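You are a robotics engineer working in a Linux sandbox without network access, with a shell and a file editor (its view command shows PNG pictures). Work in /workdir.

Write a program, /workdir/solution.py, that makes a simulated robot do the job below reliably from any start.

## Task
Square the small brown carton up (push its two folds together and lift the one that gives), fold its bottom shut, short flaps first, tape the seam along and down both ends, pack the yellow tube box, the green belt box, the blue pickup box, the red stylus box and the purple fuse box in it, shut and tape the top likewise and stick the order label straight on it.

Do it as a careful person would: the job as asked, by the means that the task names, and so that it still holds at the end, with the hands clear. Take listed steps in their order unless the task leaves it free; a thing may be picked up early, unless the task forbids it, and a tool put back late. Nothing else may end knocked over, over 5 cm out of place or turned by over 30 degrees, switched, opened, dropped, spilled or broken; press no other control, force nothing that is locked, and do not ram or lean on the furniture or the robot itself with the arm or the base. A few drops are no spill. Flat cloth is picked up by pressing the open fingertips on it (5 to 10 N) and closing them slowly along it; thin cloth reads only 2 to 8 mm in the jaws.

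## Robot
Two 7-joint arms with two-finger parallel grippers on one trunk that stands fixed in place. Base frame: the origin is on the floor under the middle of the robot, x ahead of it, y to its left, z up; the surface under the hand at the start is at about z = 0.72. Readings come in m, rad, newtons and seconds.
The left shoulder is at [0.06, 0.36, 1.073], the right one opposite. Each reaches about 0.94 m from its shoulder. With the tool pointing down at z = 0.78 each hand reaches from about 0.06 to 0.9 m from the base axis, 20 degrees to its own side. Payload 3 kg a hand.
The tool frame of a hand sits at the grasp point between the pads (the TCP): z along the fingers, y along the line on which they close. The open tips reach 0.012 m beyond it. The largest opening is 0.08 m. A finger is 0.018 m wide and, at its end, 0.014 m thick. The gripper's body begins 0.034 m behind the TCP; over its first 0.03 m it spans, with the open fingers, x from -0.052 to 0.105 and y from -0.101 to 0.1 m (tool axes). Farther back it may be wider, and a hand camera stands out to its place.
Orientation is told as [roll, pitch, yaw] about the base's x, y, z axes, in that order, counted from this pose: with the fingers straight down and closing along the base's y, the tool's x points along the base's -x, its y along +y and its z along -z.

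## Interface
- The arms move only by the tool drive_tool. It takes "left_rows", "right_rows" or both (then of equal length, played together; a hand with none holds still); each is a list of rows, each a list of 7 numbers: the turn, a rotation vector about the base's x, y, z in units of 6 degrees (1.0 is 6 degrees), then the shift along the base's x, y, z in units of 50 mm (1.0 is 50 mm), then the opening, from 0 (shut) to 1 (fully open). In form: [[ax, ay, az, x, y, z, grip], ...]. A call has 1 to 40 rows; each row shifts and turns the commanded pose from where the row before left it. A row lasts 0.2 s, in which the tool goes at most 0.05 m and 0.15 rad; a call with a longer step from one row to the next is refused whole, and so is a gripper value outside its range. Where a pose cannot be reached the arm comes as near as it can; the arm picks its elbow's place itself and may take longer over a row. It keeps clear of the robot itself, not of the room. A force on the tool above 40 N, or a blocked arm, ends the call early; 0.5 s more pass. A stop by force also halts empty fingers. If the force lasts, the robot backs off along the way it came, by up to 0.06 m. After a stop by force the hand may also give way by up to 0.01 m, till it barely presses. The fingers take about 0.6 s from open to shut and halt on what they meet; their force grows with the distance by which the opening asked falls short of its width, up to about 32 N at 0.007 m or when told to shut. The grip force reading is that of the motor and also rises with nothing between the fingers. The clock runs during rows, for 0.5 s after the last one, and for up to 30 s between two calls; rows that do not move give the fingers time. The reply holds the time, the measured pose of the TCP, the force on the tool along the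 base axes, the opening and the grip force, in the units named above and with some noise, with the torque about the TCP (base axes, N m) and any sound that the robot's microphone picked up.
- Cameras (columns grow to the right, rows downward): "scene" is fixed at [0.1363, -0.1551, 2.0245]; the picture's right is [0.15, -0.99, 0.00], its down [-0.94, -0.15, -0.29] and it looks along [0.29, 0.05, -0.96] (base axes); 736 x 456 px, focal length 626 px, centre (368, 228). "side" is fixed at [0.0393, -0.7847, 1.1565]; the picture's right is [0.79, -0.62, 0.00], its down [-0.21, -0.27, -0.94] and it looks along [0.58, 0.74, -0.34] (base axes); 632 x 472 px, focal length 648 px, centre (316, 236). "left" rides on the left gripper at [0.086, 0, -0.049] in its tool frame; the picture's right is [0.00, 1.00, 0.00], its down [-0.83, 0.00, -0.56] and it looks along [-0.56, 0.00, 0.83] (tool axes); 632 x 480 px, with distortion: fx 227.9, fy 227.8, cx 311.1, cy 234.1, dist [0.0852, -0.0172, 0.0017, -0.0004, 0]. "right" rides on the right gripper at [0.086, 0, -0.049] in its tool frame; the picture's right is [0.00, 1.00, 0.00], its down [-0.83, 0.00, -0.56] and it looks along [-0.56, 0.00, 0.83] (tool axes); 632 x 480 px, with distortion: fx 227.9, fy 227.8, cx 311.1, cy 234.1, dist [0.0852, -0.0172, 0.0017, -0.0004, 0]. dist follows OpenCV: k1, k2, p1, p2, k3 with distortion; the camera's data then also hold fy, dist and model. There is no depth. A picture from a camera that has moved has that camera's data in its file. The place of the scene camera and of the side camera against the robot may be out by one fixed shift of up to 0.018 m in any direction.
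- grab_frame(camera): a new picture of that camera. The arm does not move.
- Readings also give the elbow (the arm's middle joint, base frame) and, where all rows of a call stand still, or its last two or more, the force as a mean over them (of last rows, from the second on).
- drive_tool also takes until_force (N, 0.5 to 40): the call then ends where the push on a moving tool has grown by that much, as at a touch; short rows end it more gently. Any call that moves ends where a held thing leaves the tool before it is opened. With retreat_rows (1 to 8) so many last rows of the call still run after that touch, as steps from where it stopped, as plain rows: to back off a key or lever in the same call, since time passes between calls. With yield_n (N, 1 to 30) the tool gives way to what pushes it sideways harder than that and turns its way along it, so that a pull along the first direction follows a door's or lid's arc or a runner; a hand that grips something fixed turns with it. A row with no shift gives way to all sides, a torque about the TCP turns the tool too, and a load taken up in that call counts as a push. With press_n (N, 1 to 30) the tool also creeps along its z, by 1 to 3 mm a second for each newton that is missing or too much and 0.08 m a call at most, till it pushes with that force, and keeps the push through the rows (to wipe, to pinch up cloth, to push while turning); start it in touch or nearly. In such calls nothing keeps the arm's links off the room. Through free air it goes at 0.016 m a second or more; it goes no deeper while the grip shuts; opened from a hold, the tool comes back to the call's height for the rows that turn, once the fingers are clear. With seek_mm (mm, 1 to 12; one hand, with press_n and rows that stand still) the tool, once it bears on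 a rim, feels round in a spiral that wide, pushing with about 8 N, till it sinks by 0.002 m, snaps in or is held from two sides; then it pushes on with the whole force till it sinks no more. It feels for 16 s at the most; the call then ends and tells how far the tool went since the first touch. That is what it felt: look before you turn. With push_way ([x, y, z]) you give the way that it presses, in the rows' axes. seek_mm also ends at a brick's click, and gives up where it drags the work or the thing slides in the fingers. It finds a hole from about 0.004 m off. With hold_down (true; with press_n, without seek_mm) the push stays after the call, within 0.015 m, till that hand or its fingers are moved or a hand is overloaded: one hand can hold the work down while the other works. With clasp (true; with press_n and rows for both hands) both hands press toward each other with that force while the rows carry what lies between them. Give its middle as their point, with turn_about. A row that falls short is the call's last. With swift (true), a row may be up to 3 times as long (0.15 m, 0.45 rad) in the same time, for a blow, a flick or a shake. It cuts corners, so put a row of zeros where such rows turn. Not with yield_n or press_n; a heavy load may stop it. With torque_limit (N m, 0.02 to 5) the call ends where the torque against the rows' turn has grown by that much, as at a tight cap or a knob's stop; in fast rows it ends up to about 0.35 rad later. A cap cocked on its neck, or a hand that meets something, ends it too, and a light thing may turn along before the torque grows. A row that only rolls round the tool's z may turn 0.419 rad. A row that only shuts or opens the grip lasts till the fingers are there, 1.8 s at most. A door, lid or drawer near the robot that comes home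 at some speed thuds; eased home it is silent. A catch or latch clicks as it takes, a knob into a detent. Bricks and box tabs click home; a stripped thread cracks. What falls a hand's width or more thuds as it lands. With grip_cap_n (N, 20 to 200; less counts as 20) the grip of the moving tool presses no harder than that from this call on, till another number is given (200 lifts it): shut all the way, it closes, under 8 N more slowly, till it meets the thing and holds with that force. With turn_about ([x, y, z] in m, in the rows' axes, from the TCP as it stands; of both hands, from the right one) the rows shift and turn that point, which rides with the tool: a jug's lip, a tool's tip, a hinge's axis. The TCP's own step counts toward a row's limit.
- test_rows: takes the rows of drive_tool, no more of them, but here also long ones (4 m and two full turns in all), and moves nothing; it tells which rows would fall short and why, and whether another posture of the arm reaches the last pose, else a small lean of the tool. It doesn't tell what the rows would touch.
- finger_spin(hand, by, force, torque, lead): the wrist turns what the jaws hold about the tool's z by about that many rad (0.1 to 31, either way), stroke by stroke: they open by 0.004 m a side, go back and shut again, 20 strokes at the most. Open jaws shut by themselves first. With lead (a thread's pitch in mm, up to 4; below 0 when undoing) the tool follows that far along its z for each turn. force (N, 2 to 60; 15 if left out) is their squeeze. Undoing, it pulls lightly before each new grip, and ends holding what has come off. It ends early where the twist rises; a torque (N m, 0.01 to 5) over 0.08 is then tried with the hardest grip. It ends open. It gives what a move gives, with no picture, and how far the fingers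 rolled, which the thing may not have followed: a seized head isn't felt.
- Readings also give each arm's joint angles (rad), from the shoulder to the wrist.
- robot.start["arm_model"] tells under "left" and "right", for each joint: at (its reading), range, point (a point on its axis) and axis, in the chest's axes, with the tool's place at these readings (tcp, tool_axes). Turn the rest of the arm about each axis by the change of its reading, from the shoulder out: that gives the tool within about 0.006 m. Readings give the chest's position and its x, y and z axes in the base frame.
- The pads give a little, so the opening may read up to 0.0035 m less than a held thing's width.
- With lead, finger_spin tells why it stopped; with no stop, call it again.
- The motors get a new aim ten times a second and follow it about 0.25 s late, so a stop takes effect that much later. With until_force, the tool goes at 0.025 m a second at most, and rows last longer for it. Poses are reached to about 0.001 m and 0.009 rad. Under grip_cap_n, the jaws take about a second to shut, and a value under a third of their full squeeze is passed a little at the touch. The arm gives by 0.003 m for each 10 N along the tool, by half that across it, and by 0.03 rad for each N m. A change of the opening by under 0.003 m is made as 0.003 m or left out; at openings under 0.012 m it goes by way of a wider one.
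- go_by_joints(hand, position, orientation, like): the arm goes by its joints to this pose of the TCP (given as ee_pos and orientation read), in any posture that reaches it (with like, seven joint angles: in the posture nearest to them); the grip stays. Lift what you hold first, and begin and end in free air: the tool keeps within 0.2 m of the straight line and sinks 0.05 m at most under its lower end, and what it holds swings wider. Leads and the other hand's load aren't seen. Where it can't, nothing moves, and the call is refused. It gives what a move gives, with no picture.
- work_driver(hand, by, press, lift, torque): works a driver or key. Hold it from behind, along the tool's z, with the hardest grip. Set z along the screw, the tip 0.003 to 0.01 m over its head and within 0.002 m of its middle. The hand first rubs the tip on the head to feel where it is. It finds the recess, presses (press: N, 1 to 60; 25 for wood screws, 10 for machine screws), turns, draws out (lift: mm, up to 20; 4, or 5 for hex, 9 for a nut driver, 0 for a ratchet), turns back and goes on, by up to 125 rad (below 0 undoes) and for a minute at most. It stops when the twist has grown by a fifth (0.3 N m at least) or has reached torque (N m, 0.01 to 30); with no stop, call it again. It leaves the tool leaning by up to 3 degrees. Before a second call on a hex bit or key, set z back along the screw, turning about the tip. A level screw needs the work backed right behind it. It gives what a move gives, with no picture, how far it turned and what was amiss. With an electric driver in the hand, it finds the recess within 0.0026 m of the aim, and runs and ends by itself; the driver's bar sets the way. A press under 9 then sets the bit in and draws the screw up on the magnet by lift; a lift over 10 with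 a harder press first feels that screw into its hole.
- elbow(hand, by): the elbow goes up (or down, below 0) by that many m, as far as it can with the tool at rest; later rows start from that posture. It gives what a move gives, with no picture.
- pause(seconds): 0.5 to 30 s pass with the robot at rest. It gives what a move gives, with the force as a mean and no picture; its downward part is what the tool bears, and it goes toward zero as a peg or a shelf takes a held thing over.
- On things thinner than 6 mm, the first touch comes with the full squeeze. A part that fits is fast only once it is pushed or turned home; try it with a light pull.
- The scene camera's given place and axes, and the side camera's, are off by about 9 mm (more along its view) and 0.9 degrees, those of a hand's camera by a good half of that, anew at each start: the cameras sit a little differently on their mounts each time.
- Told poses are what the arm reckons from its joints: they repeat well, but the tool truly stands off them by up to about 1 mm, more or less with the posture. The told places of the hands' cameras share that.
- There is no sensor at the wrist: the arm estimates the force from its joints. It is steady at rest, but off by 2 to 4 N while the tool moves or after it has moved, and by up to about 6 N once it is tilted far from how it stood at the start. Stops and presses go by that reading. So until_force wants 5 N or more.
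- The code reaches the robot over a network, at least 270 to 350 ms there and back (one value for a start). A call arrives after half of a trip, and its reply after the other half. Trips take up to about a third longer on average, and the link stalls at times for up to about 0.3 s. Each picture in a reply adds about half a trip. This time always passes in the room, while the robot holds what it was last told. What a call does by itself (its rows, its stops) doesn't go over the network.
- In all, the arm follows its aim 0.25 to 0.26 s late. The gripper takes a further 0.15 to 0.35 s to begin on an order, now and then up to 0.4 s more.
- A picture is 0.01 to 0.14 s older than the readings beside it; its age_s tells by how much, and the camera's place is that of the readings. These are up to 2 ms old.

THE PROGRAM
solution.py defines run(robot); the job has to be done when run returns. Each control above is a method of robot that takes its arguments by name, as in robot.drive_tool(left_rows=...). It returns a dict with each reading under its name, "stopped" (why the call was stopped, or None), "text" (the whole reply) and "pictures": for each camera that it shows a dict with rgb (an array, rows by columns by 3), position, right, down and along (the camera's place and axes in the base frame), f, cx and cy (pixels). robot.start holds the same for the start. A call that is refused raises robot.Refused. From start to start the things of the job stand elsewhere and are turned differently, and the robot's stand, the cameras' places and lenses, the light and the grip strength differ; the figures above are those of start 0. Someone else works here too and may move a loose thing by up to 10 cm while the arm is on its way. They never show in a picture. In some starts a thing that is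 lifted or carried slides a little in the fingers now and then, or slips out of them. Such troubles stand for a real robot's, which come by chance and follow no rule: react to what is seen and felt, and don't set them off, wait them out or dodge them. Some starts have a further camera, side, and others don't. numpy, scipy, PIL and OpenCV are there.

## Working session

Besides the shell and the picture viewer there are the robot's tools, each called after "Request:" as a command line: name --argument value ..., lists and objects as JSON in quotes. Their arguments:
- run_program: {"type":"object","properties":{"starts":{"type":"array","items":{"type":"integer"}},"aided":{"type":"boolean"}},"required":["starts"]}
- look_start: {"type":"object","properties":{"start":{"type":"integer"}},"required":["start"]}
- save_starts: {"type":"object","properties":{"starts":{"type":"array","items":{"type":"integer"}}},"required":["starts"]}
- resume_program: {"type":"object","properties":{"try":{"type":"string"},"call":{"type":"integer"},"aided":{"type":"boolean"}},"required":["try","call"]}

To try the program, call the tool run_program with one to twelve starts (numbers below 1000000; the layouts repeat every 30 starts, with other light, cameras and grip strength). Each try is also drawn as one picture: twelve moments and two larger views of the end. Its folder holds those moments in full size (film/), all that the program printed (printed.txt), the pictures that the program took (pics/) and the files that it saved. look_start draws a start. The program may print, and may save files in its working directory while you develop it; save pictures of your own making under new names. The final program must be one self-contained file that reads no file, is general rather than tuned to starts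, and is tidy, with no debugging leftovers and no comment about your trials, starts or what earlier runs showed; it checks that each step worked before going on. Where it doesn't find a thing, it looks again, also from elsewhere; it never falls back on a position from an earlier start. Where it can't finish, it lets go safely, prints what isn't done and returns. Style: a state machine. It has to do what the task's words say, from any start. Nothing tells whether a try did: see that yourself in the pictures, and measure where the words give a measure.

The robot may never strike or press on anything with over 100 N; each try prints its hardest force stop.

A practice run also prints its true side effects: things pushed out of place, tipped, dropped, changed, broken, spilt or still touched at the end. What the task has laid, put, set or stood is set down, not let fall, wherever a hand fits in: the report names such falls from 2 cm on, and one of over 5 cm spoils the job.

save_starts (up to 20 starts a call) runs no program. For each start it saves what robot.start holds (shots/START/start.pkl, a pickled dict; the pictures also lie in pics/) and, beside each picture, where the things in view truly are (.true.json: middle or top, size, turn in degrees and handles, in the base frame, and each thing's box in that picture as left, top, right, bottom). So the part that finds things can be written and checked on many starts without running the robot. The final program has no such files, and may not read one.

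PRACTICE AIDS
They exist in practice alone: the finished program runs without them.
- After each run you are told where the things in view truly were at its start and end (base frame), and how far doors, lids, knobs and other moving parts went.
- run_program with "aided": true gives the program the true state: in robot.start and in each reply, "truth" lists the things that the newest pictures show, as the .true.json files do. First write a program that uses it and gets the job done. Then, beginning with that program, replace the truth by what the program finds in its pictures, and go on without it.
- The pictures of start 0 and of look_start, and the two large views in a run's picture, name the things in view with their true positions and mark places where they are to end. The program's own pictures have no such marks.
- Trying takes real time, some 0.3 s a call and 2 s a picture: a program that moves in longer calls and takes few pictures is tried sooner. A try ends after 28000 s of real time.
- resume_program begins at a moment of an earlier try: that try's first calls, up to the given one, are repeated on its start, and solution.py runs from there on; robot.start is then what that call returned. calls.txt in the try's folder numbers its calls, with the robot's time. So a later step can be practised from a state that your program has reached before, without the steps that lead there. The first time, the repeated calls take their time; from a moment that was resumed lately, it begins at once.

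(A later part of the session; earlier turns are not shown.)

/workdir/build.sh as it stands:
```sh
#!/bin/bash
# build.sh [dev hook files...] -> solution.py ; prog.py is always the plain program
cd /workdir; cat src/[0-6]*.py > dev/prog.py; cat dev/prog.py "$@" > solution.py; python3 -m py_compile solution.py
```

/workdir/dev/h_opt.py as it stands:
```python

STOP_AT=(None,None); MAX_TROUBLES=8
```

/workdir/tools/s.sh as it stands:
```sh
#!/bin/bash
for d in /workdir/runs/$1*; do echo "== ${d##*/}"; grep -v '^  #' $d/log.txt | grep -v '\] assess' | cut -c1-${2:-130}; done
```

Request:
resume_program --try "088_start2005" --call 265 --aided true

```text
start 2005: the program ran to its end; ended at 870 s after 53 calls; force stops 0; side effects: none; picture: runs/089_start2005/film.png
truly, at the start (base frame, m): small brown carton middle [0.435, 0.018, 0.732], turned -90.0 degrees; yellow tube box middle [0.585, 0.205, 0.747], turned -90.0 degrees; small brown carton inside top [0.398, 0.017, 0.801], turned -90.0 degrees; green belt box middle [0.505, 0.205, 0.741], turned -90.0 degrees; blue pickup box middle [0.42, 0.25, 0.747], turned -90.0 degrees; red stylus box middle [0.42, 0.17, 0.743], turned -90.0 degrees; purple fuse box middle [0.34, 0.205, 0.741], turned -90.0 degrees; order label middle [0.523, -0.308, 0.805], turned -90.0 degrees; carton leaflet middle [0.733, -0.1, 0.853], turned -90.0 degrees; label feeder middle [0.561, -0.308, 0.767], turned -90.0 degrees; small brown carton back top flap middle [0.513, -0.117, 0.74], turned to 0.0 degrees (shut 90.0, open 0.0); small brown carton back wall middle [0.435, -0.117, 0.74], turned to 178.0 degrees (shut 90.0, open 0.0); packing job board middle [0.46, -0.1, 0.725], turned -90.0 degrees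; small brown carton front top flap middle [0.513, 0.018, 0.732], turned to 0.0 degrees (shut 90.0, open 0.0); small brown carton left top flap middle [0.509, 0.05, 0.738], turned to 0.0 degrees (shut 90.0, open 0.0); small brown carton back bottom flap middle [0.357, -0.117, 0.74], turned to 0.0 degrees (shut 90.0, open 0.0)
truly, at the end (base frame, m): small brown carton middle [0.445, -0.075, 0.775], turned -145.0 degrees; yellow tube box middle [0.439, 0.012, 0.754], turned 35.0 degrees; small brown carton inside top [0.405, -0.019, 0.738], turned -145.0 degrees; green belt box middle [0.439, 0.012, 0.782], turned 35.0 degrees; blue pickup box middle [0.354, -0.051, 0.754], turned -145.0 degrees; red stylus box middle [0.401, -0.038, 0.746], turned 124.0 degrees; purple fuse box middle [0.353, -0.051, 0.782], turned -145.0 degrees; order label middle [0.381, 0.009, 0.82], turned -55.0 degrees; small brown carton back top flap middle [0.38, 0.006, 0.818], turned to 90.3 degrees (shut 90.0, open 0.0); small brown carton front top flap middle [0.425, -0.047, 0.818], turned to 90.3 degrees (shut 90.0, open 0.0); small brown carton back wall middle [0.36, 0.034, 0.775], turned to 92.8 degrees (shut 90.0, open 0.0); small brown carton right top flap middle [0.347, -0.058, 0.814], turned to 90.0 degrees (shut 90.0, open 0.0); small brown carton left top flap middle [0.458, 0.017, 0.814], turned to 90.0 degrees (shut 90.0, open 0.0); packing job board middle [0.46, -0.1, 0.725], turned -90.0 degrees; small brown carton right wall middle [0.319, -0.08, 0.775], turned to 87.2 degrees (shut 90.0, open 0.0); small brown carton left wall middle [0.486, 0.038, 0.775], turned to 87.2 degrees (shut 90.0, open 0.0)
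truly, parts that move: small brown carton back top flap turns from 90 (shut) to 0 (open) degrees: 0 at the start, -100.9 to 90.3 on the way, 90.3 at the end; small brown carton back wall turns from 90 (shut) to 0 (open) degrees: 178 at the start, 55.6 to 178 on the way, 92.8 at the end; small brown carton front top flap turns from 90 (shut) to 0 (open) degrees: 0 at the start, -100.9 to 90.4 on the way, 90.3 at the end; small brown carton left top flap turns from 90 (shut) to 0 (open) degrees: 0 at the start, 0 to 90.4 on the way, 90 at the end; small brown carton back bottom flap turns from 90 (shut) to 0 (open) degrees: 0 at the start, -1.5 to 90.3 on the way, 90 at the end; small brown carton left wall turns from 90 (shut) to 0 (open) degrees: 2 at the start, 2 to 124.4 on the way, 87.2 at the end; small brown carton left bottom flap turns from 90 (shut) to 0 (open) degrees: 0 at the start, 0 to 90.3 on the way, 89.7 at the end; small brown carton front bottom flap turns from 90 (shut) to 0 (open) degrees: 0 at the start, 0 to 90.4 on the way, 90 at the end
The carton is packed, taped and labelled.
```

```bash
cd /workdir; tools/s.sh 089 140; grep -v "see " runs/089_start2005/log.txt | sed -n 2,44p | sed 's/ C\[.*//' | cut -c1-150 | grep -v "^\[" | sed -n '1,4p;19,34p'; grep ' tape ' runs/089_start2005/joints.txt | sed 's/^\([0-9]*\) tape \[[^]]*\] /\1 /; s/\] \[[^]]*\] \[/] [/' | tr -d ' ' | sed -n '5,30p' | tr '\n' ' '
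```

```text
== 089_start2005
[0] pin t=702 upright 0.403 -0.020 y124.9 s-4 [90 90 33 33]
[1] inspect_flaps t=711 upright 0.403 -0.020 y124.9 s-4 [90 90 90 90]
  see find_carton [0.82] 1s ('upright', 'upright', [-1.1, -1.0], [0.2, -0.1], [90, 90, 87, 91], [90, 90, 90, 90])
[2] tape t=715 upright 0.401 -0.020 y125.2 s-3 [90 90 87 91]
  see find_gun [0.96, 0.96] 0s ([490.2, -417.2, 774.0], [0.0, -0.0, -0.0])
  see find_gun_sli [1.0] 0s [0.9, 0.0, 1.3]
[3] inspect_tape t=800 upright 0.401 -0.020 y125.2 s-3 [90 90 87 91]
  see find_carton [0.73] 1s ('upright', 'upright', [0.5, 0.1], [0.8, 1.6], [85, 85, 88, 93], [90, 90, 90, 90])
  see taped [0.42, 0.38, 0.36, 0.27, 0.19, 0.19, 0.19, 0.21, 0.3, 0.28, 0.3, 0.27] 0s True
[4] stow_gun t=811 upright 0.403 -0.020 y125.8 s-1 [85 85 88 93]
  see find_gun [0.96, 0.96] 0s ([490.4, -416.6, 774.0], [0.0, -0.0, -0.2])
[5] label t=815 upright 0.403 -0.020 y125.8 s-1 [85 85 88 93]
  see find_label [1.0] 0s [524.6, -310.9, 805.0]
[6] inspect_label t=855 upright 0.403 -0.020 y125.8 s-1 [85 85 88 93]
  see find_carton [0.66] 1s ('upright', 'upright', [0.3, -0.3], [-0.2, -1.0], [90, 87, 76, 81], [90, 90, 90, 90])
  see labelled [0.57] 0s True
END t=869 grip 31.6
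  #268 t704 drive r[0.5745,-0.2657,1.0206]F[-1,1,1]w0.0799 
  #268 ~ re[-0.2,0.2,0.6][0.2,-0.6,0.3] G0
  #269 t711 drive l[0.3447,-0.061,0.8328]F[-1,1,19]w0.0479 
  #269 ~ le[0.1,-0.4,6.4][-0.2,0.2,-0.2] G0
  #280 ~ re[2.0,-0.2,-0.5][-0.3,0.1,-0.0] roller l-221.9 n-0.9 u51.6 Fn-1.3 Fz-7.0 Tz0.27 gun[27,-17,11] G31
  #281 t744 elbow r[0.564,-0.1885,1.0395]F[1,1,-6]w0.0218 
  #282 t746 drive r[0.5634,0.0811,1.0244]F[1,0,-6]w0.0218 
  #282 ~ re[1.0,0.2,-0.1][0.0,-0.4,-0.0] roller l-1.0 n-136.8 u41.5 Fn-1.0 Fz-6.2 Tz0.18 gun[27,-18,11] G31
  #284 t748 drive l[0.345,-0.0614,0.8329]F[0,-1,14]w0.0482 
  #284 ~ le[0.4,-0.8,6.5][-0.2,0.1,-0.2] G32
  #285 t753 drive r[0.5404,0.063,1.0034]F[2,1,-6]w0.0221  heard: rip, snap, rip, rip
  #285 ~ re[1.7,0.4,0.0][0.1,-0.2,0.3] roller l-1.0 n-107.1 u19.8 Fn-2.2 Fz-6.4 Tz0.35 gun[28,-18,12] G31
  #286 t756 drive r[0.4687,0.0127,1.004]F[2,1,4]w0.0221  heard: rip, rip
  #286 ~ re[1.5,0.6,2.1][-0.2,-0.4,-0.0] roller l-1.4 n-52.2 u13.0 Fn-2.1 Fz4.0 Tz0.05 gun[29,-18,12] G31
  #287 t757 drive l[0.3446,-0.0598,0.878]F[1,0,0]w0.0799 
  #287 ~ le[-0.0,0.8,1.6][-0.2,0.1,-0.3] G31
  #288 t764 drive l[0.3713,0.0216,0.8346]F[-1,1,15]w0.0799 r[0.3923,-0.0409,1.0047]F[2,0,5]w0.0221  heard: rip
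  #288 ~ le[-0.3,-0.2,4.6][-0.4,-0.4,0.5] re[1.1,0.6,3.0][0.0,-0.4,0.1] roller l-0.8 n37.8 u13.3 Fn-2.3 Fz5.1 Tz0.31 gun[29,-17,12] G31
  #289 t766 drive l[0.3712,0.0216,0.8345]F[-1,0,22]w0.0799 
  #289 ~ le[-0.4,-0.2,4.5][-0.6,-0.4,0.3] G31
279[-0.47,0.39,0.27,2.57,-0.1,0.22,-0.11][0.24,-0.43,1.34] 280[2.04,-1.47,-1.68,1.85,0.08,1.44,-1.7][0.28,-0.6,1.1] 281[2.26,-0.87,-2.1,1.81,0.63,1.65,-2.13][0.29,-0.52,1.25] 282[2.76,-1.07,-2.05,1.62,0.7,1.22,-1.92][0.36,-0.4,1.19] 284[2.76,-1.07,-2.05,1.62,0.7,1.22,-1.93][0.36,-0.4,1.19] 285[2.66,-1.11,-1.99,1.75,0.64,1.17,-1.95][0.36,-0.43,1.18] 286[2.41,-1.02,-1.88,2.1,0.66,1.09,-2.23][0.32,-0.49,1.22] 287[2.41,-1.02,-1.88,2.1,0.66,1.09,-2.22][0.32,-0.49,1.22] 288[2.13,-0.94,-1.77,2.4,0.7,1.06,-2.33][0.27,-0.54,1.25] 289[2.13,-0.94,-1.77,2.4,0.7,1.06,-2.33][0.27,-0.54,1.25] 290[1.45,-0.98,-1.87,2.98,0.2,1.09,-3.34][0.1,-0.64,1.23] 291[1.74,-0.99,-1.88,2.81,0.37,1.05,-2.95][0.19,-0.62,1.23] 292[1.42,-0.96,-1.24,2.8,0.72,1.17,-2.26][0.1,-0.61,1.28] 293[2.15,-1.04,-1.93,1.84,0.48,1.55,-2.02][0.28,-0.56,1.21] 294[2.15,-1.04,-1.93,1.83,0.47,1.55,-2.01][0.28,-0.56,1.21] 295[2.15,-1.04,-1.93,1.83,0.47,1.55,-2.01][0.28,-0.56,1.21] 296[0.06,-0.28,-0.07,2.82,0.67,-0.01,-0.69][0.05,-0.37,1.4] 298[-0.83,-0.22,0.68,2.55,0.31,0.81,-0.39][0.1,-0.32,1.4] 299[-0.73,-0.57,0.64,2.57,0.37,1.08,-0.36][0.01,-0.25,1.38] 300[-0.07,-0.46,0.02,2.58,0.01,1.02,-0.06][-0.01,-0.35,1.39] 
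```

```bash
cd /workdir; ./build.sh dev/h_log.py dev/h_cmp.py dev/h_opt.py; rm -rf src_090; cp -r src src_090
```

```text
(no output)
```

Request:
run_program --starts '[2007,2010,2011,2012,2013,2014,2015,2016,2017,2018]' --aided true

```text
start 2007: the program ran to its end; ended at 879 s after 330 calls; force stops 0; side effects: none; picture: runs/090_start2007/film.png
truly, at the start (base frame, m): small brown carton middle [0.485, 0.068, 0.732], turned -90.0 degrees; yellow tube box middle [0.72, 0.23, 0.737], turned 48.0 degrees; small brown carton inside top [0.448, 0.067, 0.801], turned -90.0 degrees; green belt box middle [0.555, 0.255, 0.741], turned -90.0 degrees; blue pickup box middle [0.427, 0.356, 0.743], turned -5.0 degrees; red stylus box middle [0.47, 0.22, 0.743], turned -90.0 degrees; purple fuse box middle [0.394, 0.201, 0.741], turned 161.0 degrees; order label middle [0.573, -0.258, 0.805], turned -90.0 degrees; small brown carton back wall middle [0.485, -0.067, 0.74], turned to 178.0 degrees (shut 90.0, open 0.0); small brown carton back bottom flap middle [0.407, -0.067, 0.74], turned to 0.0 degrees (shut 90.0, open 0.0); small brown carton back top flap middle [0.563, -0.067, 0.74], turned to 0.0 degrees (shut 90.0, open 0.0); packing job board middle [0.51, -0.05, 0.725], turned -90.0 degrees; small brown carton left wall middle [0.485, 0.1, 0.738], turned to 2.0 degrees (shut 90.0, open 0.0); small brown carton front bottom flap middle [0.407, 0.068, 0.732], turned to 0.0 degrees (shut 90.0, open 0.0); small brown carton front top flap middle [0.563, 0.068, 0.732], turned to 0.0 degrees (shut 90.0, open 0.0); small brown carton left bottom flap middle [0.411, 0.1, 0.738], turned to 0.0 degrees (shut 90.0, open 0.0)
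truly, at the end (base frame, m): small brown carton middle [0.492, -0.032, 0.775], turned -151.0 degrees; yellow tube box middle [0.496, 0.057, 0.754], turned -151.0 degrees; small brown carton inside top [0.459, 0.029, 0.738], turned -151.0 degrees; green belt box middle [0.494, 0.056, 0.782], turned 29.0 degrees; blue pickup box middle [0.404, 0.002, 0.754], turned -61.0 degrees; red stylus box middle [0.449, 0.007, 0.746], turned 118.0 degrees; purple fuse box middle [0.404, 0.001, 0.782], turned 28.0 degrees; order label middle [0.441, 0.062, 0.82], turned -61.0 degrees; small brown carton back top flap middle [0.436, 0.056, 0.818], turned to 90.3 degrees (shut 90.0, open 0.0); small brown carton front top flap middle [0.476, -0.001, 0.818], turned to 90.3 degrees (shut 90.0, open 0.0); small brown carton back wall middle [0.419, 0.086, 0.775], turned to 92.9 degrees (shut 90.0, open 0.0); small brown carton left top flap middle [0.516, 0.059, 0.814], turned to 90.0 degrees (shut 90.0, open 0.0); small brown carton right top flap middle [0.396, -0.004, 0.814], turned to 90.0 degrees (shut 90.0, open 0.0); packing job board middle [0.51, -0.05, 0.725], turned -90.0 degrees; small brown carton left wall middle [0.545, 0.077, 0.775], turned to 87.1 degrees (shut 90.0, open 0.0); small brown carton right wall middle [0.367, -0.022, 0.775], turned to 87.1 degrees (shut 90.0, open 0.0)
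truly, parts that move: small brown carton back wall turns from 90 (shut) to 0 (open) degrees: 178 at the start, 55.4 to 178 on the way, 92.9 at the end; small brown carton back bottom flap turns from 90 (shut) to 0 (open) degrees: 0 at the start, -1.5 to 90.3 on the way, 90 at the end; small brown carton back top flap turns from 90 (shut) to 0 (open) degrees: 0 at the start, -100.4 to 90.3 on the way, 90.3 at the end; small brown carton left wall turns from 90 (shut) to 0 (open) degrees: 2 at the start, 2 to 124.6 on the way, 87.1 at the end; small brown carton front bottom flap turns from 90 (shut) to 0 (open) degrees: 0 at the start, 0 to 90.4 on the way, 90.1 at the end; small brown carton front top flap turns from 90 (shut) to 0 (open) degrees: 0 at the start, -99.2 to 90.4 on the way, 90.3 at the end; small brown carton left bottom flap turns from 90 (shut) to 0 (open) degrees: 0 at the start, 0 to 91.1 on the way, 89.7 at the end; small brown carton left top flap turns from 90 (shut) to 0 (open) degrees: 0 at the start, 0 to 91 on the way, 90 at the end
The tape is not complete; laying another strip.
The carton is packed, taped and labelled.

start 2010: the program ran to its end; ended at 645 s after 236 calls; force stops 0; side effects: none; picture: runs/090_start2010/film.png
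truly, at the start (base frame, m): small brown carton middle [0.528, -0.084, 0.732], turned -90.0 degrees; yellow tube box middle [0.679, 0.102, 0.747], turned -90.0 degrees; small brown carton inside top [0.491, -0.084, 0.801], turned -90.0 degrees; green belt box middle [0.599, 0.103, 0.741], turned -90.0 degrees; blue pickup box middle [0.514, 0.148, 0.747], turned -90.0 degrees; red stylus box middle [0.513, 0.068, 0.743], turned -90.0 degrees; purple fuse box middle [0.434, 0.104, 0.741], turned -90.0 degrees; order label middle [0.614, -0.41, 0.805], turned -90.0 degrees; small brown carton back wall middle [0.527, -0.219, 0.74], turned to 178.0 degrees (shut 90.0, open 0.0); small brown carton back top flap middle [0.604, -0.22, 0.74], turned to 0.0 degrees (shut 90.0, open 0.0); small brown carton right wall middle [0.527, -0.252, 0.734], turned to 2.0 degrees (shut 90.0, open 0.0); small brown carton back bottom flap middle [0.449, -0.219, 0.74], turned to 0.0 degrees (shut 90.0, open 0.0); small brown carton right top flap middle [0.6, -0.252, 0.734], turned to -0.0 degrees (shut 90.0, open 0.0); packing job board middle [0.552, -0.202, 0.725], turned -90.0 degrees; small brown carton right bottom flap middle [0.453, -0.251, 0.734], turned to -0.0 degrees (shut 90.0, open 0.0); small brown carton front top flap middle [0.605, -0.085, 0.732], turned to 0.0 degrees (shut 90.0, open 0.0)
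truly, at the end (base frame, m): small brown carton middle [0.526, -0.186, 0.775], turned -159.0 degrees; yellow tube box middle [0.54, -0.099, 0.754], turned 20.0 degrees; small brown carton inside top [0.502, -0.121, 0.738], turned -159.0 degrees; green belt box middle [0.54, -0.098, 0.782], turned 21.0 degrees; blue pickup box middle [0.443, -0.139, 0.754], turned -159.0 degrees; red stylus box middle [0.492, -0.138, 0.746], turned 110.0 degrees; purple fuse box middle [0.444, -0.139, 0.782], turned -160.0 degrees; order label middle [0.49, -0.088, 0.82], turned -70.0 degrees; small brown carton back top flap middle [0.484, -0.09, 0.818], turned to 90.3 degrees (shut 90.0, open 0.0); small brown carton front top flap middle [0.514, -0.153, 0.818], turned to 90.3 degrees (shut 90.0, open 0.0); small brown carton back wall middle [0.472, -0.058, 0.775], turned to 92.4 degrees (shut 90.0, open 0.0); small brown carton right top flap middle [0.436, -0.144, 0.814], turned to 90.0 degrees (shut 90.0, open 0.0); small brown carton left top flap middle [0.563, -0.099, 0.814], turned to 90.0 degrees (shut 90.0, open 0.0); packing job board middle [0.552, -0.202, 0.725], turned -90.0 degrees; small brown carton left wall middle [0.594, -0.085, 0.775], turned to 87.6 degrees (shut 90.0, open 0.0); small brown carton right wall middle [0.404, -0.158, 0.775], turned to 87.6 degrees (shut 90.0, open 0.0)
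truly, parts that move: small brown carton back wall turns from 90 (shut) to 0 (open) degrees: 178 at the start, 56.6 to 178 on the way, 92.4 at the end; small brown carton back top flap turns from 90 (shut) to 0 (open) degrees: 0 at the start, -100.3 to 90.3 on the way, 90.3 at the end; small brown carton right wall turns from 90 (shut) to 0 (open) degrees: 2 at the start, 2 to 123.4 on the way, 87.6 at the end; small brown carton back bottom flap turns from 90 (shut) to 0 (open) degrees: 0 at the start, -1.5 to 90.3 on the way, 90 at the end; small brown carton right top flap turns from 90 (shut) to 0 (open) degrees: -0 at the start, -0 to 90.1 on the way, 90 at the end; small brown carton right bottom flap turns from 90 (shut) to 0 (open) degrees: -0 at the start, -0 to 90.2 on the way, 89.7 at the end; small brown carton front top flap turns from 90 (shut) to 0 (open) degrees: 0 at the start, -100.9 to 90.4 on the way, 90.3 at the end; small brown carton left bottom flap turns from 90 (shut) to 0 (open) degrees: 0 at the start, 0 to 90.3 on the way, 89.7 at the end
The carton is packed, taped and labelled.

start 2011: the program ran to its end; ended at 822 s after 325 calls; force stops 1, the hardest at 40 N; side effects: none; picture: runs/090_start2011/film.png
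truly, at the start (base frame, m): small brown carton middle [0.635, 0.118, 0.732], turned -90.0 degrees; yellow tube box middle [0.857, 0.286, 0.742], turned 63.0 degrees; small brown carton inside top [0.598, 0.117, 0.801], turned -90.0 degrees; green belt box middle [0.705, 0.305, 0.741], turned -90.0 degrees; blue pickup box middle [0.538, 0.398, 0.745], turned 97.0 degrees; red stylus box middle [0.62, 0.27, 0.743], turned -90.0 degrees; purple fuse box middle [0.562, 0.3, 0.741], turned -116.0 degrees; order label middle [0.723, -0.208, 0.805], turned -90.0 degrees; small brown carton back wall middle [0.635, -0.017, 0.74], turned to 178.0 degrees (shut 90.0, open 0.0); small brown carton back bottom flap middle [0.557, -0.017, 0.74], turned to 0.0 degrees (shut 90.0, open 0.0); small brown carton right bottom flap middle [0.561, -0.05, 0.734], turned to -0.0 degrees (shut 90.0, open 0.0); small brown carton back top flap middle [0.713, -0.017, 0.74], turned to 0.0 degrees (shut 90.0, open 0.0); packing job board middle [0.66, 0.0, 0.725], turned -90.0 degrees; small brown carton front bottom flap middle [0.557, 0.118, 0.732], turned to 0.0 degrees (shut 90.0, open 0.0); small brown carton left wall middle [0.635, 0.15, 0.738], turned to 2.0 degrees (shut 90.0, open 0.0); small brown carton left bottom flap middle [0.561, 0.15, 0.738], turned to 0.0 degrees (shut 90.0, open 0.0)
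truly, at the end (base frame, m): small brown carton middle [0.621, -0.051, 0.775], turned -180.0 degrees; yellow tube box middle [0.666, 0.029, 0.754], turned -179.0 degrees; small brown carton inside top [0.621, 0.019, 0.738], turned -180.0 degrees; green belt box middle [0.665, 0.026, 0.782], turned 0.0 degrees; blue pickup box middle [0.561, 0.023, 0.754], turned -1.0 degrees; red stylus box middle [0.606, 0.006, 0.746], turned 90.0 degrees; purple fuse box middle [0.563, 0.023, 0.782], turned 180.0 degrees; order label middle [0.618, 0.056, 0.82], turned -90.0 degrees; small brown carton front top flap middle [0.621, -0.016, 0.818], turned to 90.3 degrees (shut 90.0, open 0.0); small brown carton back top flap middle [0.614, 0.054, 0.818], turned to 90.3 degrees (shut 90.0, open 0.0); small brown carton back wall middle [0.614, 0.088, 0.775], turned to 92.8 degrees (shut 90.0, open 0.0); small brown carton left top flap middle [0.685, 0.018, 0.814], turned to 90.0 degrees (shut 90.0, open 0.0); small brown carton right top flap middle [0.55, 0.02, 0.814], turned to 90.0 degrees (shut 90.0, open 0.0); label feeder middle [0.761, -0.208, 0.767], turned -90.0 degrees; small brown carton left wall middle [0.719, 0.019, 0.775], turned to 87.2 degrees (shut 90.0, open 0.0); small brown carton right wall middle [0.516, 0.018, 0.775], turned to 87.2 degrees (shut 90.0, open 0.0)
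truly, parts that move: small brown carton back wall turns from 90 (shut) to 0 (open) degrees: 178 at the start, 46.3 to 178 on the way, 92.8 at the end; small brown carton back bottom flap turns from 90 (shut) to 0 (open) degrees: 0 at the start, -1.5 to 90.4 on the way, 90 at the end; small brown carton right bottom flap turns from 90 (shut) to 0 (open) degrees: -0 at the start, -0 to 90 on the way, 89.7 at the end; small brown carton back top flap turns from 90 (shut) to 0 (open) degrees: 0 at the start, -144.4 to 90.4 on the way, 90.3 at the end; small brown carton front bottom flap turns from 90 (shut) to 0 (open) degrees: 0 at the start, 0 to 90.4 on the way, 90 at the end; small brown carton left wall turns from 90 (shut) to 0 (open) degrees: 2 at the start, 2 to 133.7 on the way, 87.2 at the end; small brown carton left bottom flap turns from 90 (shut) to 0 (open) degrees: 0 at the start, 0 to 90 on the way, 89.7 at the end; small brown carton left top flap turns from 90 (shut) to 0 (open) degrees: 0 at the start, 0 to 90 on the way, 90 at the end
In 'square': stopped in row 24 (right hand): the force on the tool passed its limit at 40 N (the readings are from after the stop); the commanded pose is now the measured one
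In 'pack': the green belt box is not between the fingers
In 'pack': stopped in row 10 (left hand): the held thing left the tool; the commanded pose is now the measured one
The carton is packed, taped and labelled.

start 2012: the program ran to its end; ended at 721 s after 269 calls; force stops 1, the hardest at 40 N; side effects: none; picture: runs/090_start2012/film.png
truly, at the start (base frame, m): small brown carton middle [0.635, 0.068, 0.732], turned -90.0 degrees; yellow tube box middle [0.785, 0.255, 0.747], turned -90.0 degrees; small brown carton inside top [0.598, 0.067, 0.801], turned -90.0 degrees; green belt box middle [0.705, 0.255, 0.741], turned -90.0 degrees; blue pickup box middle [0.698, 0.353, 0.744], turned -65.0 degrees; red stylus box middle [0.774, 0.062, 0.743], turned -176.0 degrees; purple fuse box middle [0.539, 0.242, 0.741], turned -132.0 degrees; order label middle [0.723, -0.258, 0.805], turned -90.0 degrees; label feeder middle [0.761, -0.258, 0.767], turned -90.0 degrees; small brown carton right wall middle [0.635, -0.1, 0.734], turned to 2.0 degrees (shut 90.0, open 0.0); small brown carton back wall middle [0.635, -0.067, 0.74], turned to 178.0 degrees (shut 90.0, open 0.0); small brown carton right top flap middle [0.709, -0.1, 0.734], turned to -0.0 degrees (shut 90.0, open 0.0); small brown carton back top flap middle [0.713, -0.067, 0.74], turned to 0.0 degrees (shut 90.0, open 0.0); small brown carton right bottom flap middle [0.561, -0.1, 0.734], turned to -0.0 degrees (shut 90.0, open 0.0); small brown carton back bottom flap middle [0.557, -0.067, 0.74], turned to 0.0 degrees (shut 90.0, open 0.0); packing job board middle [0.66, -0.05, 0.725], turned -90.0 degrees
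truly, at the end (base frame, m): small brown carton middle [0.613, -0.1, 0.775], turned -179.0 degrees; yellow tube box middle [0.659, -0.023, 0.754], turned 1.0 degrees; small brown carton inside top [0.612, -0.03, 0.738], turned -179.0 degrees; green belt box middle [0.656, -0.021, 0.782], turned 1.0 degrees; blue pickup box middle [0.552, -0.027, 0.754], turned 180.0 degrees; red stylus box middle [0.597, -0.043, 0.746], turned -89.0 degrees; purple fuse box middle [0.553, -0.026, 0.782], turned -179.0 degrees; order label middle [0.606, 0.006, 0.82], turned -89.0 degrees; small brown carton front top flap middle [0.613, -0.065, 0.818], turned to 90.3 degrees (shut 90.0, open 0.0); small brown carton back top flap middle [0.606, 0.004, 0.818], turned to 90.3 degrees (shut 90.0, open 0.0); small brown carton back wall middle [0.605, 0.039, 0.775], turned to 92.7 degrees (shut 90.0, open 0.0); small brown carton left top flap middle [0.677, -0.031, 0.814], turned to 90.0 degrees (shut 90.0, open 0.0); small brown carton right top flap middle [0.542, -0.03, 0.814], turned to 90.0 degrees (shut 90.0, open 0.0); small brown carton right wall middle [0.507, -0.032, 0.775], turned to 87.3 degrees (shut 90.0, open 0.0); small brown carton left wall middle [0.711, -0.029, 0.775], turned to 87.3 degrees (shut 90.0, open 0.0); label feeder middle [0.761, -0.258, 0.767], turned -90.0 degrees
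truly, parts that move: small brown carton right wall turns from 90 (shut) to 0 (open) degrees: 2 at the start, 2 to 95.1 on the way, 87.3 at the end; small brown carton back wall turns from 90 (shut) to 0 (open) degrees: 178 at the start, 84.9 to 178 on the way, 92.7 at the end; small brown carton right top flap turns from 90 (shut) to 0 (open) degrees: -0 at the start, -0 to 90.3 on the way, 90 at the end; small brown carton back top flap turns from 90 (shut) to 0 (open) degrees: 0 at the start, -101.3 to 90.3 on the way, 90.3 at the end; small brown carton right bottom flap turns from 90 (shut) to 0 (open) degrees: -0 at the start, -0 to 90.7 on the way, 89.7 at the end; small brown carton back bottom flap turns from 90 (shut) to 0 (open) degrees: 0 at the start, -1.5 to 90.3 on the way, 90 at the end; small brown carton left bottom flap turns from 90 (shut) to 0 (open) degrees: 0 at the start, 0 to 90.7 on the way, 89.7 at the end; small brown carton front bottom flap turns from 90 (shut) to 0 (open) degrees: 0 at the start, 0 to 90.4 on the way, 90 at the end
In 'square': stopped in row 26 (right hand): the force on the tool passed its limit at 40 N (the readings are from after the stop); the commanded pose is now the measured one
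In 'fold_long': a pose was out of reach
While withdrawing: a pose was out of reach
The carton is packed, taped and labelled.

start 2013: the program ran to its end; ended at 633 s after 229 calls; force stops 0; side effects: none; picture: runs/090_start2013/film.png
truly, at the start (base frame, m): small brown carton middle [0.435, 0.068, 0.732], turned -90.0 degrees; yellow tube box middle [0.585, 0.255, 0.747], turned -90.0 degrees; small brown carton inside top [0.398, 0.067, 0.801], turned -90.0 degrees; green belt box middle [0.505, 0.255, 0.741], turned -90.0 degrees; blue pickup box middle [0.366, 0.329, 0.747], turned 95.0 degrees; red stylus box middle [0.651, 0.192, 0.733], turned 96.0 degrees; purple fuse box middle [0.34, 0.255, 0.741], turned -90.0 degrees; order label middle [0.523, -0.258, 0.805], turned -90.0 degrees; small brown carton back wall middle [0.435, -0.067, 0.74], turned to 178.0 degrees (shut 90.0, open 0.0); small brown carton back bottom flap middle [0.357, -0.067, 0.74], turned to 0.0 degrees (shut 90.0, open 0.0); small brown carton right wall middle [0.435, -0.1, 0.734], turned to 2.0 degrees (shut 90.0, open 0.0); small brown carton right bottom flap middle [0.361, -0.1, 0.734], turned to -0.0 degrees (shut 90.0, open 0.0); small brown carton back top flap middle [0.513, -0.067, 0.74], turned to 0.0 degrees (shut 90.0, open 0.0); packing job board middle [0.46, -0.05, 0.725], turned -90.0 degrees; small brown carton right top flap middle [0.509, -0.1, 0.734], turned to -0.0 degrees (shut 90.0, open 0.0); small brown carton front bottom flap middle [0.357, 0.068, 0.732], turned to 0.0 degrees (shut 90.0, open 0.0)
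truly, at the end (base frame, m): small brown carton middle [0.438, -0.075, 0.777], turned -149.0 degrees; yellow tube box middle [0.439, 0.018, 0.755], turned 32.0 degrees; small brown carton inside top [0.402, -0.016, 0.739], turned -149.0 degrees; green belt box middle [0.476, 0.142, 0.741], turned -23.0 degrees; blue pickup box middle [0.366, 0.329, 0.747], turned 95.0 degrees; red stylus box middle [0.613, 0.413, 0.733], turned 93.0 degrees; purple fuse box middle [0.34, 0.255, 0.741], turned -90.0 degrees; order label middle [0.523, -0.258, 0.805], turned -90.0 degrees; small brown carton back top flap middle [0.344, 0.071, 0.821], turned to -83.7 degrees (shut 90.0, open 0.0); small brown carton front top flap middle [0.455, -0.104, 0.825], turned to -82.7 degrees (shut 90.0, open 0.0); small brown carton right top flap middle [0.312, -0.069, 0.85], turned to 0.1 degrees (shut 90.0, open 0.0); small brown carton left top flap middle [0.486, 0.037, 0.85], turned to 0.0 degrees (shut 90.0, open 0.0); label feeder middle [0.561, -0.258, 0.767], turned -90.0 degrees; small brown carton back wall middle [0.362, 0.041, 0.775], turned to 92.4 degrees (shut 90.0, open 0.0); small brown carton right wall middle [0.312, -0.069, 0.776], turned to 87.6 degrees (shut 90.0, open 0.0); small brown carton left wall middle [0.487, 0.036, 0.776], turned to 87.6 degrees (shut 90.0, open 0.0)
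truly, parts that move: small brown carton back wall turns from 90 (shut) to 0 (open) degrees: 178 at the start, 62.5 to 178 on the way, 92.4 at the end; small brown carton back bottom flap turns from 90 (shut) to 0 (open) degrees: 0 at the start, -1.5 to 90.4 on the way, 89.2 at the end; small brown carton right wall turns from 90 (shut) to 0 (open) degrees: 2 at the start, 2 to 117.5 on the way, 87.6 at the end; small brown carton right bottom flap turns from 90 (shut) to 0 (open) degrees: -0 at the start, -0 to 91 on the way, 89.6 at the end; small brown carton back top flap turns from 90 (shut) to 0 (open) degrees: 0 at the start, -103.1 to 2.2 on the way, -83.7 at the end; small brown carton right top flap turns from 90 (shut) to 0 (open) degrees: -0 at the start, -0.1 to 0.7 on the way, 0.1 at the end; small brown carton front bottom flap turns from 90 (shut) to 0 (open) degrees: 0 at the start, 0 to 90.4 on the way, 89.1 at the end; small brown carton left wall turns from 90 (shut) to 0 (open) degrees: 2 at the start, 2 to 117.5 on the way, 87.6 at the end
In 'clear': stopped in row 5 (left hand): the held thing left the tool; the commanded pose is now the measured one
The tape is not complete; laying another strip.
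In 'pack': stopped in row 10 (left hand): the held thing left the tool; the commanded pose is now the measured one
In 'raise_flaps': a pose was out of reach
In 'raise_flaps': a pose was out of reach
In 'raise_flaps': a pose was out of reach
In 'raise_flaps': a pose was out of reach
Giving up: 'raise_flaps' did not succeed.
Not done: pack the boxes; fold its top shut; tape its top; stick the label on.

start 2014: the program ran to its end; ended at 695 s after 272 calls; force stops 0; side effects: none; picture: runs/090_start2014/film.png
truly, at the start (base frame, m): small brown carton middle [0.602, -0.055, 0.732], turned -91.0 degrees; yellow tube box middle [0.735, 0.155, 0.747], turned -90.0 degrees; small brown carton inside top [0.565, -0.054, 0.801], turned -91.0 degrees; green belt box middle [0.655, 0.155, 0.741], turned -90.0 degrees; blue pickup box middle [0.614, 0.253, 0.744], turned -42.0 degrees; red stylus box middle [0.501, 0.077, 0.743], turned 102.0 degrees; purple fuse box middle [0.514, 0.135, 0.741], turned -13.0 degrees; order label middle [0.673, -0.358, 0.805], turned -90.0 degrees; small brown carton back bottom flap middle [0.523, -0.188, 0.74], turned to 0.0 degrees (shut 90.0, open 0.0); small brown carton right bottom flap middle [0.526, -0.221, 0.734], turned to -0.0 degrees (shut 90.0, open 0.0); small brown carton back wall middle [0.6, -0.189, 0.74], turned to 178.0 degrees (shut 90.0, open 0.0); packing job board middle [0.61, -0.15, 0.725], turned -90.0 degrees; small brown carton front bottom flap middle [0.525, -0.053, 0.732], turned to 0.0 degrees (shut 90.0, open 0.0); small brown carton left bottom flap middle [0.529, -0.021, 0.738], turned to 0.0 degrees (shut 90.0, open 0.0); small brown carton back top flap middle [0.678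, -0.19, 0.74], turned to 0.0 degrees (shut 90.0, open 0.0); small brown carton left wall middle [0.603, -0.022, 0.738], turned to 2.0 degrees (shut 90.0, open 0.0)
truly, at the end (base frame, m): small brown carton middle [0.566, -0.14, 0.775], turned -170.0 degrees; yellow tube box middle [0.597, -0.058, 0.754], turned 9.0 degrees; small brown carton inside top [0.554, -0.072, 0.738], turned -170.0 degrees; green belt box middle [0.599, -0.056, 0.782], turned 9.0 degrees; blue pickup box middle [0.497, -0.077, 0.754], turned -170.0 degrees; red stylus box middle [0.542, -0.086, 0.746], turned -81.0 degrees; purple fuse box middle [0.496, -0.077, 0.782], turned -170.0 degrees; order label middle [0.544, -0.037, 0.82], turned -81.0 degrees; small brown carton back top flap middle [0.541, -0.039, 0.818], turned to 90.3 degrees (shut 90.0, open 0.0); small brown carton front top flap middle [0.56, -0.106, 0.818], turned to 90.3 degrees (shut 90.0, open 0.0); small brown carton back wall middle [0.535, -0.005, 0.775], turned to 92.8 degrees (shut 90.0, open 0.0); small brown carton right top flap middle [0.484, -0.083, 0.814], turned to 90.0 degrees (shut 90.0, open 0.0); small brown carton left top flap middle [0.617, -0.062, 0.814], turned to 90.0 degrees (shut 90.0, open 0.0); small brown carton left wall middle [0.651, -0.054, 0.775], turned to 87.2 degrees (shut 90.0, open 0.0); small brown carton right wall middle [0.45, -0.09, 0.775], turned to 87.2 degrees (shut 90.0, open 0.0); packing job board middle [0.61, -0.15, 0.725], turned -90.0 degrees
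truly, parts that move: small brown carton back bottom flap turns from 90 (shut) to 0 (open) degrees: 0 at the start, -1.5 to 90.3 on the way, 90 at the end; small brown carton right bottom flap turns from 90 (shut) to 0 (open) degrees: -0 at the start, -0 to 91.6 on the way, 89.7 at the end; small brown carton back wall turns from 90 (shut) to 0 (open) degrees: 178 at the start, 56.9 to 178 on the way, 92.8 at the end; small brown carton front bottom flap turns from 90 (shut) to 0 (open) degrees: 0 at the start, 0 to 90.4 on the way, 90.1 at the end; small brown carton left bottom flap turns from 90 (shut) to 0 (open) degrees: 0 at the start, 0 to 91.7 on the way, 89.7 at the end; small brown carton back top flap turns from 90 (shut) to 0 (open) degrees: 0 at the start, -100.5 to 90.3 on the way, 90.3 at the end; small brown carton left wall turns from 90 (shut) to 0 (open) degrees: 2 at the start, 2 to 123.1 on the way, 87.2 at the end; small brown carton left top flap turns from 90 (shut) to 0 (open) degrees: 0 at the start, 0 to 90.8 on the way, 90 at the end
In 'inspect_flaps': the long flaps are not shut
The carton is packed, taped and labelled.

start 2015: the program ran to its end; ended at 665 s after 262 calls; force stops 0; side effects: none; picture: runs/090_start2015/film.png
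truly, at the start (base frame, m): small brown carton middle [0.635, 0.018, 0.732], turned -90.0 degrees; yellow tube box middle [0.79, 0.027, 0.747], turned 74.0 degrees; small brown carton inside top [0.598, 0.017, 0.801], turned -90.0 degrees; green belt box middle [0.705, 0.205, 0.741], turned -90.0 degrees; blue pickup box middle [0.62, 0.25, 0.747], turned -90.0 degrees; red stylus box middle [0.62, 0.17, 0.743], turned -90.0 degrees; purple fuse box middle [0.54, 0.205, 0.741], turned -90.0 degrees; order label middle [0.723, -0.308, 0.805], turned -90.0 degrees; small brown carton right bottom flap middle [0.561, -0.15, 0.734], turned to -0.0 degrees (shut 90.0, open 0.0); small brown carton right wall middle [0.635, -0.15, 0.734], turned to 2.0 degrees (shut 90.0, open 0.0); small brown carton back wall middle [0.635, -0.117, 0.74], turned to 178.0 degrees (shut 90.0, open 0.0); small brown carton back bottom flap middle [0.557, -0.117, 0.74], turned to 0.0 degrees (shut 90.0, open 0.0); label feeder middle [0.761, -0.308, 0.767], turned -90.0 degrees; small brown carton left bottom flap middle [0.561, 0.05, 0.738], turned to 0.0 degrees (shut 90.0, open 0.0); small brown carton right top flap middle [0.709, -0.15, 0.734], turned to -0.0 degrees (shut 90.0, open 0.0); small brown carton back top flap middle [0.713, -0.117, 0.74], turned to 0.0 degrees (shut 90.0, open 0.0)
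truly, at the end (base frame, m): small brown carton middle [0.614, -0.112, 0.775], turned -180.0 degrees; yellow tube box middle [0.657, -0.034, 0.754], turned -180.0 degrees; small brown carton inside top [0.613, -0.043, 0.738], turned -180.0 degrees; green belt box middle [0.657, -0.034, 0.782], turned 0.0 degrees; blue pickup box middle [0.552, -0.039, 0.754], turned 179.0 degrees; red stylus box middle [0.597, -0.055, 0.746], turned 91.0 degrees; purple fuse box middle [0.551, -0.039, 0.782], turned 180.0 degrees; order label middle [0.609, -0.01, 0.82], turned -90.0 degrees; small brown carton back top flap middle [0.606, -0.008, 0.818], turned to 90.3 degrees (shut 90.0, open 0.0); small brown carton front top flap middle [0.613, -0.078, 0.818], turned to 90.3 degrees (shut 90.0, open 0.0); small brown carton back wall middle [0.606, 0.026, 0.775], turned to 92.8 degrees (shut 90.0, open 0.0); small brown carton right top flap middle [0.542, -0.042, 0.814], turned to 90.0 degrees (shut 90.0, open 0.0); small brown carton left top flap middle [0.677, -0.044, 0.814], turned to 90.0 degrees (shut 90.0, open 0.0); small brown carton left wall middle [0.712, -0.042, 0.775], turned to 87.2 degrees (shut 90.0, open 0.0); small brown carton right wall middle [0.508, -0.044, 0.775], turned to 87.2 degrees (shut 90.0, open 0.0); small brown carton back bottom flap middle [0.606, -0.008, 0.732], turned to 90.0 degrees (shut 90.0, open 0.0)
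truly, parts that move: small brown carton right bottom flap turns from 90 (shut) to 0 (open) degrees: -0 at the start, -0 to 90.2 on the way, 89.7 at the end; small brown carton right wall turns from 90 (shut) to 0 (open) degrees: 2 at the start, 2 to 118.8 on the way, 87.2 at the end; small brown carton back wall turns from 90 (shut) to 0 (open) degrees: 178 at the start, 61.2 to 178 on the way, 92.8 at the end; small brown carton back bottom flap turns from 90 (shut) to 0 (open) degrees: 0 at the start, -1.5 to 90.4 on the way, 90 at the end; small brown carton left bottom flap turns from 90 (shut) to 0 (open) degrees: 0 at the start, 0 to 90 on the way, 89.7 at the end; small brown carton right top flap turns from 90 (shut) to 0 (open) degrees: -0 at the start, -0 to 90.7 on the way, 90 at the end; small brown carton back top flap turns from 90 (shut) to 0 (open) degrees: 0 at the start, -100.8 to 90.3 on the way, 90.3 at the end; small brown carton front bottom flap turns from 90 (shut) to 0 (open) degrees: 0 at the start, 0 to 90.4 on the way, 90 at the end
The carton is packed, taped and labelled.

start 2016: the program ran to its end; ended at 785 s after 320 calls; force stops 0; side effects: none; picture: runs/090_start2016/film.png
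truly, at the start (base frame, m): small brown carton middle [0.635, -0.082, 0.732], turned -90.0 degrees; yellow tube box middle [0.854, 0.085, 0.742], turned 112.0 degrees; small brown carton inside top [0.598, -0.083, 0.801], turned -90.0 degrees; green belt box middle [0.705, 0.105, 0.741], turned -90.0 degrees; blue pickup box middle [0.819, 0.2, 0.745], turned 20.0 degrees; red stylus box middle [0.62, 0.07, 0.743], turned -90.0 degrees; purple fuse box middle [0.554, 0.093, 0.741], turned 40.0 degrees; order label middle [0.723, -0.408, 0.805], turned -90.0 degrees; small brown carton right bottom flap middle [0.561, -0.25, 0.734], turned to -0.0 degrees (shut 90.0, open 0.0); small brown carton back bottom flap middle [0.557, -0.217, 0.74], turned to 0.0 degrees (shut 90.0, open 0.0); small brown carton back wall middle [0.635, -0.217, 0.74], turned to 178.0 degrees (shut 90.0, open 0.0); label feeder middle [0.761, -0.408, 0.767], turned -90.0 degrees; small brown carton back top flap middle [0.713, -0.217, 0.74], turned to 0.0 degrees (shut 90.0, open 0.0); packing job board middle [0.66, -0.2, 0.725], turned -90.0 degrees; red tape gun middle [0.661, -0.535, 0.759], turned 180.0 degrees; small brown carton front bottom flap middle [0.557, -0.082, 0.732], turned to 0.0 degrees (shut 90.0, open 0.0)
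truly, at the end (base frame, m): small brown carton middle [0.608, -0.188, 0.775], turned -179.0 degrees; yellow tube box middle [0.652, -0.11, 0.754], turned -179.0 degrees; small brown carton inside top [0.607, -0.119, 0.738], turned -179.0 degrees; green belt box middle [0.652, -0.11, 0.782], turned 1.0 degrees; blue pickup box middle [0.546, -0.117, 0.754], turned -91.0 degrees; red stylus box middle [0.591, -0.132, 0.746], turned 90.0 degrees; purple fuse box middle [0.548, -0.115, 0.782], turned -179.0 degrees; order label middle [0.605, -0.083, 0.82], turned -89.0 degrees; small brown carton front top flap middle [0.608, -0.154, 0.818], turned to 90.3 degrees (shut 90.0, open 0.0); small brown carton back top flap middle [0.6, -0.084, 0.818], turned to 90.3 degrees (shut 90.0, open 0.0); small brown carton back wall middle [0.599, -0.05, 0.775], turned to 92.8 degrees (shut 90.0, open 0.0); small brown carton left top flap middle [0.671, -0.119, 0.814], turned to 90.0 degrees (shut 90.0, open 0.0); small brown carton right top flap middle [0.536, -0.119, 0.814], turned to 90.0 degrees (shut 90.0, open 0.0); small brown carton left wall middle [0.706, -0.117, 0.775], turned to 87.2 degrees (shut 90.0, open 0.0); small brown carton right wall middle [0.502, -0.121, 0.775], turned to 87.2 degrees (shut 90.0, open 0.0); packing job board middle [0.66, -0.2, 0.725], turned -90.0 degrees
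truly, parts that move: small brown carton right bottom flap turns from 90 (shut) to 0 (open) degrees: -0 at the start, -0 to 90 on the way, 89.7 at the end; small brown carton back bottom flap turns from 90 (shut) to 0 (open) degrees: 0 at the start, -1.3 to 90.3 on the way, 90 at the end; small brown carton back wall turns from 90 (shut) to 0 (open) degrees: 178 at the start, 46.5 to 178 on the way, 92.8 at the end; small brown carton back top flap turns from 90 (shut) to 0 (open) degrees: 0 at the start, -100.2 to 90.3 on the way, 90.3 at the end; small brown carton front bottom flap turns from 90 (shut) to 0 (open) degrees: 0 at the start, 0 to 90.4 on the way, 90.1 at the end; small brown carton left bottom flap turns from 90 (shut) to 0 (open) degrees: 0 at the start, 0 to 90 on the way, 89.7 at the end; small brown carton left wall turns from 90 (shut) to 0 (open) degrees: 2 at the start, 2 to 133.5 on the way, 87.2 at the end; small brown carton left top flap turns from 90 (shut) to 0 (open) degrees: 0 at the start, 0 to 90 on the way, 90 at the end
In 'fold_long': a pose was out of reach
While withdrawing: a pose was out of reach
In 'pack': stopped in row 6 (left hand): the held thing left the tool; the commanded pose is now the measured one
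The carton is packed, taped and labelled.

start 2017: the program ran to its end; ended at 729 s after 281 calls; force stops 1, the hardest at 40 N; side effects: none; picture: runs/090_start2017/film.png
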